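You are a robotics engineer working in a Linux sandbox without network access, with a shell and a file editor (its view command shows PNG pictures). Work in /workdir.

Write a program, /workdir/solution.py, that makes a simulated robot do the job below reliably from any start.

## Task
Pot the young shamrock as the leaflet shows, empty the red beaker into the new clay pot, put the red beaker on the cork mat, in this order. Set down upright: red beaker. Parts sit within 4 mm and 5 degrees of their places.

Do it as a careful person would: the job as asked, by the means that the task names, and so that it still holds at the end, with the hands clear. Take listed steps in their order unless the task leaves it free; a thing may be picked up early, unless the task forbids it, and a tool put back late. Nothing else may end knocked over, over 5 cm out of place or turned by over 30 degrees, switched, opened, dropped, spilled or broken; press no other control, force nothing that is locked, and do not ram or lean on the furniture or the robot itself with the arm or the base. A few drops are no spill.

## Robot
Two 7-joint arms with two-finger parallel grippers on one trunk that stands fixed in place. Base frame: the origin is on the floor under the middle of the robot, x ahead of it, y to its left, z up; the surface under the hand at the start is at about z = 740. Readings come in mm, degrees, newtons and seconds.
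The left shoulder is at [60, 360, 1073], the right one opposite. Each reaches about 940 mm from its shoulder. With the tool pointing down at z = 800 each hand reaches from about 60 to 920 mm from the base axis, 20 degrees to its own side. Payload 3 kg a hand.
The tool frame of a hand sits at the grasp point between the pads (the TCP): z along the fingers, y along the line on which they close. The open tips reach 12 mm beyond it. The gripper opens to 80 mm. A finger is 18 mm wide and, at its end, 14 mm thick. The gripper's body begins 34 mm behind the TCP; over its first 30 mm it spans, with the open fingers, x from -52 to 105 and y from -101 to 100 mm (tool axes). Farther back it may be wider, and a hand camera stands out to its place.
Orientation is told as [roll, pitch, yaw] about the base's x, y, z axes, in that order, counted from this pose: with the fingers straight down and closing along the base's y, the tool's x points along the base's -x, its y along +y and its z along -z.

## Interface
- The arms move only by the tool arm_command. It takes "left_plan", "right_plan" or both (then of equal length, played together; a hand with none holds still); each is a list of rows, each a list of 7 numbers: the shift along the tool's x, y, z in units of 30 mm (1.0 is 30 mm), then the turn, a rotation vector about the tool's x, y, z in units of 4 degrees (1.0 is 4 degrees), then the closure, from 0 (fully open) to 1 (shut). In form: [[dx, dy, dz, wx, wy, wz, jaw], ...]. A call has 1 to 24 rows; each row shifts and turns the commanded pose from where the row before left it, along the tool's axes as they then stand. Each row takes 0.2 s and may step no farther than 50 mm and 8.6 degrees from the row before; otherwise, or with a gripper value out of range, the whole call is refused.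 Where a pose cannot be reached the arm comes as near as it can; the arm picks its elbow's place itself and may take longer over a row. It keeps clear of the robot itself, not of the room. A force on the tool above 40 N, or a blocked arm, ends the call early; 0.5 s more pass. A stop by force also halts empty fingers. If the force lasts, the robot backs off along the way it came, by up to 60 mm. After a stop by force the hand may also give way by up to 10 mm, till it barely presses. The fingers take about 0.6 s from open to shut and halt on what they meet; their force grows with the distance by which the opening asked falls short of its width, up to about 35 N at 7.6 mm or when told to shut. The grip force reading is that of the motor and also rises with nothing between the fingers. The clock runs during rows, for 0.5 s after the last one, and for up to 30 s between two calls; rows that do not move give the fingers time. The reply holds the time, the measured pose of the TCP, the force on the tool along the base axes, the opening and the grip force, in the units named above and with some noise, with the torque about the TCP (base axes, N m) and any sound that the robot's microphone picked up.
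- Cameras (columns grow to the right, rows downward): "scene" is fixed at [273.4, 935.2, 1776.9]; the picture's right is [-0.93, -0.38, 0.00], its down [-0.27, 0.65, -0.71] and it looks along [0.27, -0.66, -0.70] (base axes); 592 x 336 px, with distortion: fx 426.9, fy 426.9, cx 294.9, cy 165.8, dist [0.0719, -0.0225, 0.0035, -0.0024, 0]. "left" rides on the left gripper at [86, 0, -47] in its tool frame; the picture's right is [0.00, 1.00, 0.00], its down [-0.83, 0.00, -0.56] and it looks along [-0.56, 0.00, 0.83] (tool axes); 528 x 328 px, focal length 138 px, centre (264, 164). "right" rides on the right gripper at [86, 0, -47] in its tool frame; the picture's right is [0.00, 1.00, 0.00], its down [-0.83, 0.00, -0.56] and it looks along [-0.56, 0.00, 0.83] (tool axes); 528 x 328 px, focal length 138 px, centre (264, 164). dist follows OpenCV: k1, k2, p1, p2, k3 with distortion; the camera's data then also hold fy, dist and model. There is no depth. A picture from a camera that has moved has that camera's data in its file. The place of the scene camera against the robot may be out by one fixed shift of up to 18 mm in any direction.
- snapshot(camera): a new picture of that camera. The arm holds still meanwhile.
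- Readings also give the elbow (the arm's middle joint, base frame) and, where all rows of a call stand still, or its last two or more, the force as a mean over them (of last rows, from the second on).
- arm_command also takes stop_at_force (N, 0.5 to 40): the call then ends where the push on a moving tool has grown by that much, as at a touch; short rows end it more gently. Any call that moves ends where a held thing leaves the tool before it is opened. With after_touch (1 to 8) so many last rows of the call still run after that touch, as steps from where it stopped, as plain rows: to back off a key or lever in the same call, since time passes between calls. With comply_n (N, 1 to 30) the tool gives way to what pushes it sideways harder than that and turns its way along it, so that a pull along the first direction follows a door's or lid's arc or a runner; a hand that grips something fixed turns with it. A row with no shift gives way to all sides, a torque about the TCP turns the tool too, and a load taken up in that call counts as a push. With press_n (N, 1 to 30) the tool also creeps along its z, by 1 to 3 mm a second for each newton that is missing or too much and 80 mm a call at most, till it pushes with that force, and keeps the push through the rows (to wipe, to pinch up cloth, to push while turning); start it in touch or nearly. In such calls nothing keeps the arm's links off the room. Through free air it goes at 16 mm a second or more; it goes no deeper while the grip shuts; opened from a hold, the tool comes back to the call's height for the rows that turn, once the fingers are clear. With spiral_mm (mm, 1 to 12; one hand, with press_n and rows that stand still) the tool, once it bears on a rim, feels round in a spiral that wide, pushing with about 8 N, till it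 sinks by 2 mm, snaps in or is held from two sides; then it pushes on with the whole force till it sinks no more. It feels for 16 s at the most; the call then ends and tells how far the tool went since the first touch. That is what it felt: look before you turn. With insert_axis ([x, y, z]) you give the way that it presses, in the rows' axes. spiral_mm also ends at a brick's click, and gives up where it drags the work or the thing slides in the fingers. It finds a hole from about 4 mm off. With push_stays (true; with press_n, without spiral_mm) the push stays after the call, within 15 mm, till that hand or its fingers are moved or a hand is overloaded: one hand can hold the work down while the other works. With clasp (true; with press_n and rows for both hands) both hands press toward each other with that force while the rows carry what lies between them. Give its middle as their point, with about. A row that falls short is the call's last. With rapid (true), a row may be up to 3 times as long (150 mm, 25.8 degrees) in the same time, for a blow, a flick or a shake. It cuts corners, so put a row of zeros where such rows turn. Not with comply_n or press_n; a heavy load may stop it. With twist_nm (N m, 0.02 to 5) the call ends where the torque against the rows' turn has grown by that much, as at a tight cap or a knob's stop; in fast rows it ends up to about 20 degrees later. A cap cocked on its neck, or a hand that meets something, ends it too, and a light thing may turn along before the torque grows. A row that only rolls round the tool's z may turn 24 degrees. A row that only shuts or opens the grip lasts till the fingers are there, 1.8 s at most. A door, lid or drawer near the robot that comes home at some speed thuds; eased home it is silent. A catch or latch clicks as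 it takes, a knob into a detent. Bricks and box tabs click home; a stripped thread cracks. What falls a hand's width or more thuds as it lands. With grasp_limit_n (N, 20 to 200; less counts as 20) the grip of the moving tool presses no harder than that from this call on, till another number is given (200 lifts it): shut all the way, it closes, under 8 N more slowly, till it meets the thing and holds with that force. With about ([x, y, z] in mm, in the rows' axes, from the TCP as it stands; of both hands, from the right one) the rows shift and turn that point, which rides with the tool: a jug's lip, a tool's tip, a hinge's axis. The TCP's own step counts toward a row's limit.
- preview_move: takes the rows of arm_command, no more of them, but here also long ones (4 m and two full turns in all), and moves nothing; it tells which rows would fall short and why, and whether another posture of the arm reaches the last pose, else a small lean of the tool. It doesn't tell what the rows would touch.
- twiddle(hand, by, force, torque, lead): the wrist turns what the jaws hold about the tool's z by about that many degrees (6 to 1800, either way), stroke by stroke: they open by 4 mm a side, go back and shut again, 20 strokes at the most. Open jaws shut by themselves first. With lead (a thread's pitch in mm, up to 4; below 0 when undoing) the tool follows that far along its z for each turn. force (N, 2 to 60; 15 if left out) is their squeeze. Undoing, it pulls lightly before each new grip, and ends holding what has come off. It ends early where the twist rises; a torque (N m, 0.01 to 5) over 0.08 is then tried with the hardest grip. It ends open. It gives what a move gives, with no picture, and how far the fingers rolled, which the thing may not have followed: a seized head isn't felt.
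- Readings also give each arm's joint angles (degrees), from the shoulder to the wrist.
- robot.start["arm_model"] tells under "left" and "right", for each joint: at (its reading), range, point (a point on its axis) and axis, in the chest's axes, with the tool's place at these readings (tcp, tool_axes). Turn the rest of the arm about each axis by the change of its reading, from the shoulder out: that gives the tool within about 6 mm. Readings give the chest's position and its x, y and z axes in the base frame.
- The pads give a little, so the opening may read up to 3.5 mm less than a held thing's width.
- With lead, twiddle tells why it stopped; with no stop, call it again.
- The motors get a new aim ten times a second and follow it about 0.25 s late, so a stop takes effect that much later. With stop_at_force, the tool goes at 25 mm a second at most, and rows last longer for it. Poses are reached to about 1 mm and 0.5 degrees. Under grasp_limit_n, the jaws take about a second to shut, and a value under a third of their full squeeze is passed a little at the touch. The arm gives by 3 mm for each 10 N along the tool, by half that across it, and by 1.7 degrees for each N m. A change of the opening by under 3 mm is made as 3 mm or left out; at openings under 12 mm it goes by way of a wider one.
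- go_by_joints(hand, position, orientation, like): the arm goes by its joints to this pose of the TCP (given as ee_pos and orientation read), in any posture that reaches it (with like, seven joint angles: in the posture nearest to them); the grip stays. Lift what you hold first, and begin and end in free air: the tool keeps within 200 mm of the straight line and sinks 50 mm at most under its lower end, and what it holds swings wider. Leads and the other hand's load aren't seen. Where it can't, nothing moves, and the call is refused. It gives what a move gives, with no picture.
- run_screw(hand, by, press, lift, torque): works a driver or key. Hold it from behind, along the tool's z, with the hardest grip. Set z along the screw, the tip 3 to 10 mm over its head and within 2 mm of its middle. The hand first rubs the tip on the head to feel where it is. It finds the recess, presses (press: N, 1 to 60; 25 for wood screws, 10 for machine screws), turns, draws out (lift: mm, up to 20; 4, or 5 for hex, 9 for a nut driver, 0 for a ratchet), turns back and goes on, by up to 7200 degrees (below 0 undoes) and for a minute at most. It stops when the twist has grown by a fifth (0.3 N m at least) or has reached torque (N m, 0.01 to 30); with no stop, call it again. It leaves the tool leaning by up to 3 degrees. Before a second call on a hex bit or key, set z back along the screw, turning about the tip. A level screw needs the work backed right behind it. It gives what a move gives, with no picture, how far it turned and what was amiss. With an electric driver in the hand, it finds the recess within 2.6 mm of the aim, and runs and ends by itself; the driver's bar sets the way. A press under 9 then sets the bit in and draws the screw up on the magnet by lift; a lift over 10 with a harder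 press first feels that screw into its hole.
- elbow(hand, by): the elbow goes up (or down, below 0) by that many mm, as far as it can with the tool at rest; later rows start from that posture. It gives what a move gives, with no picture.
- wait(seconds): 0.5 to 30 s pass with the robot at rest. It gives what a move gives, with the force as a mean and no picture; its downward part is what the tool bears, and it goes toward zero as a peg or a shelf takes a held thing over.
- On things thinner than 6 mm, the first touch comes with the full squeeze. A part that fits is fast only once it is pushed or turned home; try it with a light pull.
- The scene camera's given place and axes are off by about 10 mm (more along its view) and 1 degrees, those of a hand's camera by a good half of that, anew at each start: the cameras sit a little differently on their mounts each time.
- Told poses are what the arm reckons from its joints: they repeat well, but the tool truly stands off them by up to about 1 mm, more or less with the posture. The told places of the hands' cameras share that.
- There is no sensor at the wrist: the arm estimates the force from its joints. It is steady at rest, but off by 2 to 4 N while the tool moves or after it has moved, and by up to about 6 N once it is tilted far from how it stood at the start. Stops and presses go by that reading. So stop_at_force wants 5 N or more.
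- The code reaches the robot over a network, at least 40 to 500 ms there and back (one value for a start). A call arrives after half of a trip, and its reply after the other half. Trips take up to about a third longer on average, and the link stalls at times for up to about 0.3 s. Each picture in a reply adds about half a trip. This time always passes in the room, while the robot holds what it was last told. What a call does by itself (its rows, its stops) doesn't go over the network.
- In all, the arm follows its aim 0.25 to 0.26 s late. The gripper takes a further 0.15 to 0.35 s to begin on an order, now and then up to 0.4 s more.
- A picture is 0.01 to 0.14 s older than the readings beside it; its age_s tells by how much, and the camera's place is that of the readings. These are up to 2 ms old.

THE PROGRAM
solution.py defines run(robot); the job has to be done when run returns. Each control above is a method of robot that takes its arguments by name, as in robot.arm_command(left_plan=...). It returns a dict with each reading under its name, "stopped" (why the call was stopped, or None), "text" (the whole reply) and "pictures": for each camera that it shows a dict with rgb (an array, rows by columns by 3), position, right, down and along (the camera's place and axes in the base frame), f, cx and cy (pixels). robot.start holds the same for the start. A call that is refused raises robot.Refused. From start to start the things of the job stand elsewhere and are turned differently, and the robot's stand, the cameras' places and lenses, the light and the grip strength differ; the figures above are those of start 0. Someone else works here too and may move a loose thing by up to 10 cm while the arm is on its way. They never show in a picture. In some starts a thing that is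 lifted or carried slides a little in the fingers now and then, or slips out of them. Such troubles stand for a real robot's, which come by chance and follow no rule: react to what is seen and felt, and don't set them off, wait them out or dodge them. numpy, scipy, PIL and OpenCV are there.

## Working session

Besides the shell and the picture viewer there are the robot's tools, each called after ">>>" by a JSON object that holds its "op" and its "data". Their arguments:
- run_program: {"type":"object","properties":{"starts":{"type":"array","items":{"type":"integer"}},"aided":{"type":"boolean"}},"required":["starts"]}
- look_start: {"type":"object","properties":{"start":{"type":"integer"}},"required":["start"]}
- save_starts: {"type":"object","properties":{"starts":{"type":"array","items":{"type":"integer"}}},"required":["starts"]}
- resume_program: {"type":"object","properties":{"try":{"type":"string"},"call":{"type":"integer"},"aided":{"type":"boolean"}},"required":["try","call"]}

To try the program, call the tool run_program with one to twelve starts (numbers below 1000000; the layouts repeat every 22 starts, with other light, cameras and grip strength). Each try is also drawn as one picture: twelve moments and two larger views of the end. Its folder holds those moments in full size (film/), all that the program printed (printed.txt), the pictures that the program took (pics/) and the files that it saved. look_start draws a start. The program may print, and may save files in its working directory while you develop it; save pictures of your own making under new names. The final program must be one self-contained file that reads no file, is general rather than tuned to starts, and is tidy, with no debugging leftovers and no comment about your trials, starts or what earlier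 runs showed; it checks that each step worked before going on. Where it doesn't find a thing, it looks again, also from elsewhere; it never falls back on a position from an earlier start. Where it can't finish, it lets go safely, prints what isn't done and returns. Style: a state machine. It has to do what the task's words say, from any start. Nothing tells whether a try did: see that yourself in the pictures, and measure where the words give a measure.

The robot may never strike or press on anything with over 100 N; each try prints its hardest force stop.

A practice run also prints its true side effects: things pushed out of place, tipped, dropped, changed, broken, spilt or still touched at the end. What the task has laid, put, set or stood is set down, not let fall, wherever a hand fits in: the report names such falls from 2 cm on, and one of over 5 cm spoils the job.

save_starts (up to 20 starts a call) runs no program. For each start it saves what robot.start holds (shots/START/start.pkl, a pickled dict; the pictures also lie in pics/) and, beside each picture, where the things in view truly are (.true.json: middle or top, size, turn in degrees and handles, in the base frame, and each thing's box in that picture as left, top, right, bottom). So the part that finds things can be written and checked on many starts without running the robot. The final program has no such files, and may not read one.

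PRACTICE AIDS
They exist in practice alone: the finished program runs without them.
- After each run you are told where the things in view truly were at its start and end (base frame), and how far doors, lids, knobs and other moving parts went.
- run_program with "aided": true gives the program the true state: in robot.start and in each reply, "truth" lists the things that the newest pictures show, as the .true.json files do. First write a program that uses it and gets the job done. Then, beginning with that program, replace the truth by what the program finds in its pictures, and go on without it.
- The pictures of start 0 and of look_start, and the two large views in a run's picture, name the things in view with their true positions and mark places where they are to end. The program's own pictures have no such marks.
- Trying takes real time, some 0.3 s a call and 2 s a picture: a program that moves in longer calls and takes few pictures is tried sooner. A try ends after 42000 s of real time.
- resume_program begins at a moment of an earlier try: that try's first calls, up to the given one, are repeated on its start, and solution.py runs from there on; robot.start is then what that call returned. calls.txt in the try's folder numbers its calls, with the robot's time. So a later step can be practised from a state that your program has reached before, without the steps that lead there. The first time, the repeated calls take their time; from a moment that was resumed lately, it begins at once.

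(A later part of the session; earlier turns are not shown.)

```bash
cd /workdir && ls && diff -r src tmp/bak130 && echo same; wc -l src/*.py; cat src/50_job.py
```

```text
__pycache__
build.sh
bundle.py
carve.py
carve2.py
debug_tail.py
ed.py
ev.py
kin.py
lg.py
lg.sh
lib0.py
measure.py
mkresume.py
pics
runs
search.py
shots
show.py
showlog.py
showlog2.py
sm.sh
solution.py
src
start0
tmp
tools.py
xl.sh
xp.sh
xr.sh
same
  106 src/00_head.py
  137 src/10_shapes.py
  183 src/20_arm.py
  400 src/30_eyes.py
  415 src/40_planner.py
  566 src/50_job.py
 1807 total
# --------------------------------------------------------------------------------------------------------- job

STEPS = ("saucer", "pot", "drainage disc", "coir disc", "shamrock", "label", "soil", "soil", "beaker")

# What each part is aimed at while it is carried. The beaker hides its goals, so it goes by the last look at them.
BEARERS = {"saucer": ["stand"], "pot": ["stand", "saucer"], "drainage disc": ["stand", "pot"],
           "coir disc": ["stand", "pot"], "shamrock": ["stand", "pot"], "label": ["stand"], "soil": [], "beaker": []}

# How far a thing may sit from its place, how near those are brought that can be corrected, and in how many tries.
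TOLERANCE, NEARLY, PATIENCE = 4.0, 20.0, 6
AIMS = {"saucer": 2.0, "pot": 2.2, "drainage disc": 2.5, "coir disc": 2.2, "shamrock": 2.0, "label": 2.5}

# How far off its place a disc is that lies in the pot, but leaves no room for a nudge between itself and the wall.
CRAMPED = (8.0, 50.0)

# The soil is poured from the robot's side, and shoves the upper parts in the pot away from it.
SHOVE = np.array([0.8, 0.0, 0.0])

# Where the left camera surveys the table from, with the hand's azimuth and lean; the right one mirrors it.
SURVEY = (((570, 330, 1080), 0, -8), ((700, 400, 1050), -80, -15), ((600, 60, 1080), -15, -15),
          ((720, -10, 1040), 75, -10), ((550, 200, 1010), -25, 12))
CLOSE_UPS = ((-50, 110, 180), (0, 0, 200), (-50, -110, 180))
PARKED = (430.0, 480.0, 1120.0)
LANDMARKS = ("saucer", "pot", "beaker", "stand", "mat")
TALL = ("saucer", "pot", "shamrock", "label", "beaker")

# The tool's axes that an empty hand may choose from.
STANCES = [leaning(azimuth, lean) for azimuth in range(0, 360, 20) for lean in (-28, -14, 0, 14)]

# Where the label's stem feels for its slot, along and across it.
DABS = ((0, 0), (0, 1.8), (0, -1.8), (0, 3.6), (0, -3.6), (2.5, 0), (-2.5, 0))

# The force that counts as a touch, and the darkness of soil.
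TOUCH, SOIL = 7.0, 0.967


class Stuck(Exception):
    """The job cannot go on."""


class Job:
    """The state machine. Each state is a method that returns the next state."""

    def __init__(self, robot):
        self.robot, self.readings = robot, dict(robot.start)
        self.arms = [Arm(robot, side, self.readings) for side in ("left", "right")]
        self.cameras = {arm: Camera() for arm in self.arms}
        self.world, self.ground, self.doubted = World(), None, set()
        self.todo, self.flaws = list(STEPS), []
        self.tries, self.alarms, self.stumbles, self.pours = Counter(), Counter(), 0, []
        self.arm = self.name = self.transfer = self.asides = self.held = self.delivery = None

    def run(self):
        state = self.survey
        try:
            while state:
                state = state()
        except (Stuck, self.robot.Refused) as reason:
            print("Stopped:", reason)
            self.give_up()
        for arm in self.arms:
            self.park(arm)
        for line in self.flaws + [step + ": not done" for step in dict.fromkeys(self.todo)]:
            print(line)

    # States

    def survey(self):
        """Look over the table with both hands, calibrate their cameras and find every thing."""
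        views = self.sweep()
        for camera in self.cameras.values():
            camera.white = learn_white([view for view in views if view.camera is camera])
        for name in LANDMARKS:
            self.world[name] = search(name, views, self.world, margin=12)[0]
        fit(views, self.world, dict.fromkeys(LANDMARKS, RESTING), (8, 6, 4, 3, 2, 1.5), tuple(self.cameras.values()))
        missing = [name for name in [*SEARCHES, "drainage disc"] if name != "block" and not self.find(name, views)]
        for name in missing:
            self.world.pop(name, None)
        for name in missing:
            if name != "leaflet" and not self.seek(name):
                raise Stuck("cannot find the " + name)
        turns = [self.world["stand"] @ upright(yaw=yaw) for yaw in (0, 180)]
        self.world["stand"] = max(turns, key=lambda pose: darkness(views, self.world, apply(pose, SLOT[None])))
        self.ground = cv2.convexHull(np.vstack([apply(pose, SHAPES[name].skin)[:, :2]
                                                for name, pose in self.world.items()]).astype(np.float32))
        if not self.examine("shamrock"):
            self.doubted.add("shamrock")
        return self.locate

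    def locate(self):
        """Find again whatever is not where it was thought to be; what bears other things comes first."""
        while self.doubted:
            name = min(self.doubted, key=list(SHAPES).index)
            potted = name in DISCS and name in self.stack()
            if not (potted and self.examine(name, "stand") or self.seek(name)):
                raise Stuck("cannot find the " + name)
            self.doubted.remove(name)
        return self.judge

    def judge(self):
        """A step is done when its thing has been seen in its place; one that is nearly there is tried again."""
        step, miss = self.todo[0], self.miss()
        final = miss < NEARLY and self.tries[step] >= PATIENCE
        if miss < (TOLERANCE if final else AIMS.get(step, TOLERANCE)):
            self.todo.pop(0)
        elif final:
            self.flaws.append("%s: %.0f mm off its place" % (self.todo.pop(0), miss))
        return self.choose if self.todo else None

    def choose(self):
        """Plan the next transfer: the next step itself, or one that makes room for it."""
        step = self.todo[0]
        self.tries[step] += 1
        if self.tries[step] > 2 * PATIENCE:
            raise Stuck("too many tries at the " + step)
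        if step == "saucer" and self.miss() < NEARLY:
            return self.press
        name, goals = self.task()
        loose = [thing for thing in reversed(self.todo) if thing not in ("soil", "label")]
        awkward = step == "saucer" and self.tries[step] < PATIENCE and not self.workable()
        cramped = step in DISCS and CRAMPED[0] < self.miss() < CRAMPED[1]
        self.transfer = (awkward and plan_stand(self.arms, self.world, self.ground)
                         or cramped and plan_dump(self.arms, self.world, self.ground)
                         or plan_step(self.arms, name, goals, self.world, self.ground, loose))
        if not self.transfer:
            if self.miss() > NEARLY:
                raise Stuck("no way to handle the " + step)
            self.tries[step] = PATIENCE
            return self.judge
        self.arm, self.name = self.transfer.arm, self.transfer.name
        self.asides = None if self.transfer.goals is goals else self.transfer.goals
        self.world[self.name] = self.transfer.start
        return self.approach

    def approach(self):
        """Bring the open jaws round the thing by stages, looking at each whether it is still there."""
        arm, name, grip = self.arm, self.name, self.transfer.grip
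        before, opening = backed(grip, STANDOFF), HANDLING[name].gap
        rise = max(0.0, SHAPES[name].height + 12 - apply(before, gripper_points(opening))[:, 2].min())
        stages = densified([shifted(before, UP * rise), before, grip][int(rise < 5):], step=30)
        if not self.travel(arm, self.world[name] @ stages[0], self.transfer.joints, opening):
            return self.recover
        for stage in [*stages[1:], grip]:
            view = self.look(arm)
            self.watch(view)
            if (self.doubted or not self.confirm(name, view, faint=stage is grip)
                    or not arm.follow([self.world[name] @ stage], step=10, stop_at_force=TOUCH)):
                return self.recover
        return self.grasp

    def grasp(self):
        """Close the jaws and lift; their opening and the camera tell whether the thing is held."""
        arm, handling = self.arm, HANDLING[self.name]
        arm.set_jaws(0, grasp_limit_n=handling.squeeze)
        if not handling.widths[0] < arm.opening < handling.widths[1]:
            return self.recover
        self.held, self.stumbles = inverse(arm.pose) @ self.world[self.name], 0
        if arm.follow([shifted(arm.pose, UP * 24)], step=8) and self.weigh_up(self.look(arm)):
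            return self.carry
        return self.recover

    def carry(self):
        """Take the thing to just above its goal, and correct that by sight until both agree."""
        arm, name = self.arm, self.name
        bearers = BEARERS[self.todo[0]] if self.asides is None else ["block"] * (name == "label")
        for looks in range(6):
            if self.todo[0] == "soil" and self.asides is None and self.slid():
                return self.divert
            start = arm.pose @ self.held
            goals = self.task()[1] if self.asides is None else self.asides
            self.delivery = plan_delivery(arm, name, start, goals, self.world)
            if not self.delivery:
                return self.divert
            if not arm.follow(self.delivery.path @ inverse(self.held), step=25, turn=5):
                return self.recover
            end = self.delivery.path[-1]
            distance, angle = apart(start, shifted(end, UP * (start - end)[2, 3]))
            if looks == 5 or looks and distance < 2.5 and angle < 2:
                uses = {"label": self.nudge, "pot": self.dump, "beaker": self.pour}
                return self.set_down if goals.shape[1] == 1 else uses[name]
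            view = self.look(arm)
            if not self.weigh_up(view):
                return self.recover
            if not all(self.confirm(bearer, view) for bearer in bearers):
                if not self.seek(bearers[0]):
                    self.doubted.add(bearers[0])
                    return self.divert
                if "block" in bearers or name == "saucer" and not self.workable():
                    return self.divert

    def divert(self):
        """Head for a free spot: the thing has served its turn, or this grip will not do for its goal."""
        self.stumbles += 1
        if self.stumbles > 6:
            raise Stuck("nowhere to put the " + self.name)
        self.asides = self.free_places()
        return self.carry

    def press(self):
        """Jiggle the saucer home with the fingertips. One that is wedged aslant looks shifted toward its high side."""
        saucer = self.world["saucer"] = upright(*place_of(self.world["saucer"])[:2], self.seat()[2, 3])
        above = place_of(saucer) + 34 * heading(bearing(place_of(saucer - self.seat()))) + UP * 22
        if self.go_to(np.array([backed(frame(above, axes), 12) for axes in STANCES]), opening=4):
            self.arm.follow([shifted(self.arm.pose, UP * -24)], step=1.5, stop_at_force=TOUCH)
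            self.arm.follow([shifted(self.arm.pose, UP * -10)], step=0.7, shake=4.0)
            self.arm.follow([shifted(self.arm.pose, UP * STANDOFF)], step=10)
        self.name, self.asides = "saucer", None
        self.tries["saucer"] += PATIENCE // 2
        return self.check

    def nudge(self):
        """Lower the label's stem behind a disc, push, and draw back the same way."""
        arm = self.arm
        above, behind, home = np.array([self.delivery.path[-1], *self.delivery.goal]) @ inverse(self.held)
        if arm.follow([behind], step=5, stop_at_force=TOUCH):
            arm.follow([home], step=1)
            arm.follow([behind], step=2)
        self.doubted.add(self.todo[0])
        return self.divert if arm.follow([above], step=10) else self.recover

    def dump(self):
        """Shake the discs out of the pot onto the table, and start afresh from the pot."""
        tools = self.delivery.goal @ inverse(self.held)
        dumped = (self.arm.follow(tools[:-2], step=15, turn=4) and self.arm.follow(tools[-2:], linger=10, shake=4.0)
                  and self.arm.follow(shifted(tools[::-1], UP * 60), step=15, turn=4))
        for disc in DISCS[:DISCS.index(self.todo[0]) + 1]:
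            self.world[disc] = upright(*place_of(self.delivery.goal[0])[:2], TABLE)
            self.doubted.add(disc)
        self.todo, self.asides = list(STEPS[STEPS.index("pot"):]), None
        return self.carry if dumped else self.recover

    def pour(self):
        """Tip the beaker slowly, shaking it, with its lip between the leaves and the rim, and right it again."""
        def move(poses, **options):
            return self.arm.follow(poses @ inverse(self.held), **options)

        goal, first = self.delivery.goal, len(LEAD_IN)
        legs = goal[first + 1:HALF + 1 if self.todo[1] == "soil" else None].reshape(-1, LEG, 4, 4)
        poured = (move(goal[:first], step=15, turn=4) and move(goal[first:first + 1], step=5, turn=1.5)
                  and all(self.weigh_up(self.look(self.arm)) and move(leg, linger=3.6, shake=4.5) for leg in legs))
        if poured:
            self.robot.wait(seconds=1.0)
            self.todo.pop(0)
            self.pours.append(goal)
        reached = np.argmin([apart(self.arm.pose @ self.held, pose)[1] for pose in goal])
        # The way back needs only one pass along the rim. An empty beaker takes it higher up, clear of the heap.
        swept = STAGES[reached::-1, 3] < 1
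        back = goal[reached::-1][~swept | np.logical_and.accumulate(swept)]
        rise = 0 if self.todo[0] == "soil" else 40
        if move(shifted(back, UP * rise), step=10, turn=3.5) and self.weigh_up(self.look(self.arm)) and poured:
            return self.carry
        return self.recover

    def set_down(self):
        """Lower the thing until it rests, let go and draw back."""
        arm, name, goal = self.arm, self.name, self.delivery.goal[0]
        level = (self.seat() if self.asides is None else self.asides[0, 0])[2, 3]
        overshoot = 1.5 * (goal[2, 3] < level + 1 and name != "shamrock")
        tool = goal @ inverse(self.held)
        aim = self.feel_for_slot(tool) if name == "label" else tool
        if aim is not None:
            arm.follow([shifted(aim, UP * -overshoot)], step=5, stop_at_force=TOUCH)
        if not self.holding():
            return self.recover
        if (arm.pose - tool)[2, 3] > 4 and self.stumbles < 6:
            self.stumbles += 1
            arm.follow([shifted(arm.pose, UP * 20)], step=10)
            return self.carry
        self.world[name] = upright(*place_of(goal)[:2], level, yaw_of(goal))
        self.release()
        return self.check

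    def check(self):
        """Measure where the thing has come to rest. The floor of the beaker shows red if the soil is out."""
        bearers = [] if self.asides is not None else ["mat" if self.name == "beaker" else "stand"]
        views = self.examine(self.name, *bearers)
< truncated lines 317-320 >
...urs) < 3:
                self.todo.insert(0, "soil")
            else:
                self.flaws.append("soil: some seems to be left in the beaker")
        return self.locate

    def recover(self):
        """A move was cut short. With the thing still in hand, find another way; else draw back and look again."""
        if self.holding():
            self.stumbles += 1
            if self.stumbles < 6:
                return self.carry if self.stumbles < 3 else self.divert
        self.let_go()
        self.doubted.add(self.name)
        return self.locate

    # What the states share: goals

    def seat(self):
        """The place of the thing of the present step; a part of the stack also keeps near to the one below it."""
        step = self.todo[0]
        if step not in SEATS:
            return shifted(self.world["mat"], UP * SHAPES["mat"].height)
        seat = shifted(self.world["stand"] @ SEATS[step], -SHOVE * (step in ("coir disc", "shamrock")))
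        below = seat if step in ("saucer", "label") else self.world[STEPS[STEPS.index(step) - 1]]
        return shifted(seat, place_of(below - seat) * (1, 1, 0) / 3)

    def stack(self):
        """The stand and the parts that it bears, from the bottom up."""
        return ["stand"] + [part for part, seat in SEATS.items()
                            if part in self.world and apart(self.world[part], self.world["stand"] @ seat)[0] < NEARLY]

    def workable(self):
        return workable(self.arms, self.world, self.world["stand"])

    def miss(self):
        """How far the thing of the present step is from its place."""
        step = self.todo[0]
        return np.inf if step == "soil" else np.linalg.norm(place_of(self.world[step] - self.seat()))

    def task(self):
        """The thing to take in hand for the present step, and its goals."""
        step = self.todo[0]
        if step == "soil":
            return "beaker", pourings(self.world, *self.pours[-1:])
        if step in DISCS and self.miss() < NEARLY:
            return "label", nudgings(step, self.world[step], self.seat())
        return step, seatings(step, self.seat())

    def free_places(self):
        """The goals of putting the held thing aside; the label stands only in its block."""
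        if self.name == "label":
            return placings("label", shifted(self.world["block"], UP * LABEL_RISE))
        world = self.world.moved(self.name, self.arm.pose @ self.held)
        return np.concatenate([spins(frame(spot))[:, None]
                               for spot in spread_spots([self.arm], self.name, world, self.ground, False)])

    # Looking

    def look(self, arm):
        picture = self.robot.snapshot(camera=arm.side)["pictures"][arm.side]
        load = World({self.name: arm.pose @ self.held} if self.held is not None and arm is self.arm else {})
        return View(picture, self.cameras[arm], arm.pose, arm.opening, load)

    def sweep(self):
        """Pictures of the whole table."""
        views = []
        for arm in self.arms:
            for eye, azimuth, lean in SURVEY:
                axes = leaning(azimuth * arm.outward, lean)
                tool = frame(np.multiply(eye, (1, arm.outward, 1)) - axes @ LENS, axes)
                self.travel(arm, tool, arm.chain.solve(tool[None])[0][0])
                views.append(self.look(arm))
        return views

    def look_from(self, eye, target):
        """A picture from a given place, as a list that is empty if no hand gets there."""
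        tools = [frame(eye - axes @ LENS, axes) for axes in STANCES if (axes @ GAZE) @ unit(target - eye) > 0.925]
        return [self.look(self.arm)] if self.go_to(np.array(tools)) else []

    def find(self, name, views, region=TABLE_REGION, base=TABLE):
        """Search the views for a thing that stands at some height. True if it is found."""
        if name == "drainage disc":
            result = fit_holes(views, region, frame(UP * base))
            found = result.support > 0.65
        else:
            pose, score = search(name, views, self.world, LEAFLET_REGION if name == "leaflet" else region, base)
            pose = shifted(pose, UP * LABEL_RISE * (name == "label" and base == TABLE))
            result = fit(views, self.world.moved(name, pose), {name: RESTING})[name]
            found = score > 0.3 and (result.support > SURE or name in ("shamrock", "leaflet"))
        if found:
            self.note(name, result.pose)
        return found

    def note(self, name, pose):
        """Enter a thing's new pose, and take along what it bears or belongs to."""
        if name in ("stand", "block") and name in self.world:
            pose = pose @ upright(yaw=180 * (abs(wrapped(yaw_of(pose) - yaw_of(self.world[name]))) > 90))
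        if name in ROUND and name in self.world:
            pose = pose @ upright(yaw=yaw_of(self.world[name]) - yaw_of(pose))
        if name in self.world and "stand" in self.world and name in (stack := self.stack()):
            change = pose @ inverse(self.world[name])
            self.world.update({part: change @ self.world[part] for part in stack[stack.index(name):]})
        if name == "label" and (name not in self.world or apart(self.world[name], self.world["block"])[0] < 10):
            self.world["block"] = shifted(pose, UP * -LABEL_RISE)
        self.world[name] = pose

    def confirm(self, name, view, faint=False):
        """False if a view shows that a thing is not where it is thought to be; else its pose is refined."""
        result = measure(name, view, self.world.without(*view.load))
        if result.count < FEW or name == "shamrock" and result.pose[2, 3] > TABLE + 20:
            return True
        near = np.linalg.norm(place_of(result.pose - self.world[name])) < 7
        if near and result.support > (0.7 if name == "stand" else SURE):
            # Seen at a slant, holes tell too little of their distance to go by.
            self.note(name, self.world[name] if name == "drainage disc" else result.pose)
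            return True
        return near and faint and result.support > GONE or not self.alarm(name)

    def alarm(self, name):
        """Whether to heed a view that misses a thing: one found again and again in one step is just hard to see."""
        self.alarms[self.todo[0], name] += 1
        return self.alarms[self.todo[0], name] <= 2

    def watch(self, view):
        """Doubt the tall things on the table that a view shows to be gone."""
        for name in set(TALL) - set(self.stack()) - {self.name}:
            if np.linalg.norm(place_of(self.world[name]) - view.eye) < 400:
                result = fit_leaves(view, self.world) if name == "shamrock" else measure(name, view, self.world)
                if result.count >= FEW and result.support < GONE and self.alarm(name):
                    self.doubted.add(name)

    def examine(self, name, *bearers):
        """Measure a thing, and those that bear it, from close above; the list of views is empty if it is not there."""
        foot = place_of(self.world[name])
        eye = foot + UP * (FOLIAGE_EYE if name == "shamrock" else SHAPES[name].height + 190)
        for view in self.look_from(eye - 130 * self.world[name][:3, 1] * (name == "label"), foot):
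            self.watch(view)
            self.doubted.update(bearer for bearer in bearers if not self.confirm(bearer, view))
            result = (fit_foliage(view, self.world[name]) if name == "shamrock"
                      else measure(name, view, self.world, RESTING))
            if result.support > SURE:
                self.note(name, result.pose)
                return [view]
        return []

    def seek(self, name):
        """Look for a thing round its last place, then all over the table. True if it is found."""
        def found(views, region, base=TABLE):
            if name in ROUND:
                return self.inspect(name, views, region)
            return self.find(name, views, region, base) and (name != "shamrock" or self.examine(name))

        if name in self.world:
            views, last = [], self.world[name]
            for side in (1, -1):
                views += self.look_round(place_of(last), side)
                familiar = views and name != "shamrock" and (name not in ROUND or name in self.stack())
                result = familiar and measure(name, views[-1], self.world)
                if result and result.count >= FEW and result.support > 0.75:
                    # A glance past a load is too coarse for small corrections.
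                    if self.held is None or np.linalg.norm(place_of(result.pose - last)) > 5:
                        self.note(name, result.pose)
                    return True
            if views and (last[2, 3] > TABLE + 3 and found(views, surroundings(last, 140), last[2, 3])
                          or found(views, surroundings(last, 240))):
                return True
        return self.held is None and found(self.sweep(), TABLE_REGION)

    def inspect(self, name, views, region):
        """Look closely, from three sides, at the likeliest place of a round thing. True if it is there."""
        place = place_of(fit_holes(views, region, frame(UP * TABLE)).pose if name == "drainage disc"
                         else search(name, views, World(), region)[0])
        views = [view for eye in CLOSE_UPS for view in self.look_from(place + eye + UP * SHAPES[name].height, place)]
        result = views and fit_fallen(name, views, self.world.without(name, *self.doubted), place)
        if result and result.support > 0.65:
            self.note(name, result.pose)
        return result and result.support > 0.65

    def look_round(self, target, side):
        """A picture of a place from one side, as a list that is empty if no hand gets there."""
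        if self.held is None:
            return self.look_from(target + (-130, 70 * side, 320), target)
        arm = self.arm
        delivery = plan_peek(arm, self.name, arm.pose @ self.held, target, side, self.world)
        return [self.look(arm)] if delivery and arm.follow(delivery.path @ inverse(self.held)) else []

    def weigh_up(self, view):
        """Measure how the thing sits in the hand. False if it is not there."""
        name, handling = self.name, HANDLING[self.name]
        if not self.holding():
            return False
        # The shamrock hangs loosely, and stands up on its foot again when it is let go.
        pivot = view.load[name] if name == "shamrock" else view.tool
        result = fit_brim(view) if name == "beaker" else measure(name, view, view.load, handling.play, pivot)
        # The label may be seen at so flat an angle that only a clear slide tells more than the grip does.
        if result.support > SURE and (name != "label" or apart(result.pose, view.load[name])[0] > 3):
            standing = upright(*place_of(result.pose), yaw_of(view.load[name]))
            self.held = inverse(view.tool) @ (standing if name == "shamrock" else result.pose)
        return True

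    def slid(self):
        """Whether the thing has moved far from where it was gripped."""
        return apart(self.held, inverse(self.transfer.grip))[0] > 4

    # Moving

    def go_to(self, tools, opening=80):
        """Take either empty hand to one of some poses. True if one got there."""
        for arm in sorted(self.arms, key=lambda arm: (arm is not self.arm, -arm.outward * tools[0, 1, 3])):
            choice = plan_pose(arm, tools, opening, self.world)
            if choice and self.travel(arm, *choice, opening):
                return True
        return False

    def travel(self, arm, tool, joints, opening=80):
        """Take an empty hand to a pose, straight if that is free and else from above. True if it got there."""
        for other in self.arms:
            if other is not arm:
                self.park(other)
        self.arm, arm.closure = arm, 1 - opening / 80
        way = densified([arm.pose, tool])
        posture = passable(arm, arm.joints, way, self.world)
        if (posture is None or posture_change(posture, joints) > 0.8
                or self.world.clearance(way, gripper_points(80), 40.0).min() < 25):
            high = aloft(tool)
            arm.follow([aloft(arm.pose)])
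            posture = passable(arm, joints, [tool, high], World())
            if posture is None or not arm.swing(high, posture):
                return False
            return arm.follow([shifted(tool, UP * min(90, (high - tool)[2, 3]))]) and arm.follow(
                [tool], step=8, stop_at_force=TOUCH)
        return arm.follow([tool], step=45, turn=8)

    def feel_for_slot(self, tool):
        """Dab the label's stem round its slot. The tool's goal, moved over to where the stem went in; or None."""
        arm = self.arm
        for dab in DABS:
            aim = shifted(tool, self.delivery.goal[0, :3, :2] @ dab)
            arm.follow([shifted(aim, UP * 18)], step=5)
            arm.follow([shifted(aim, UP * 8)], step=1.5, stop_at_force=TOUCH - 1)
            if not self.holding() or (arm.pose - tool)[2, 3] < 11:
                return shifted(tool, place_of(arm.pose - tool) * (1, 1, 0))
            arm.follow([shifted(arm.pose, UP * 5)], step=5)
        return None

    def park(self, arm):
        tool = frame(np.multiply(PARKED, (1, arm.outward, 1)), POINTING_DOWN)
        if apart(arm.pose, tool)[0] > 20:
            arm.follow([aloft(arm.pose)])
            arm.swing(tool, arm.chain.solve(tool[None])[0][0])

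    def release(self):
        """Open the jaws and draw back."""
        for opening in HANDLING[self.name].release if self.arm.closure == 1 else ():
            self.arm.set_jaws(opening)
        self.held = None
        self.arm.follow([backed(self.arm.pose, STANDOFF)], step=10)

    def let_go(self):
        """Lower whatever is still held until it rests or the open hand would fit no deeper, and release it."""
        arm, name = self.arm, self.name
        if self.held is not None:
            load = arm.pose @ self.held
            self.world[name] = self.world.settled(name, load)
            if self.holding():
                way = densified([arm.pose, shifted(arm.pose, UP * (self.world[name] - load)[2, 3])], step=3)
                gaps = self.world.without(name).clearance(way, gripper_points(HANDLING[name].release[-1]))
                arm.follow([way[np.append(gaps[1:] < 1, True).argmax()]], step=5, stop_at_force=TOUCH)
        self.release()

    def holding(self):
        return (self.held is not None and not self.arm.slipped
                and self.arm.opening > HANDLING[self.name].widths[0] - 2)

    def give_up(self):
        """Put whatever is still held down on a free spot."""
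        if self.holding():
            load = self.arm.pose @ self.held
            delivery = plan_delivery(self.arm, self.name, load, self.free_places(), self.world)
            if delivery:
                self.arm.follow(delivery.path @ inverse(self.held))
            self.let_go()


def run(robot):
    Job(robot).run()
```

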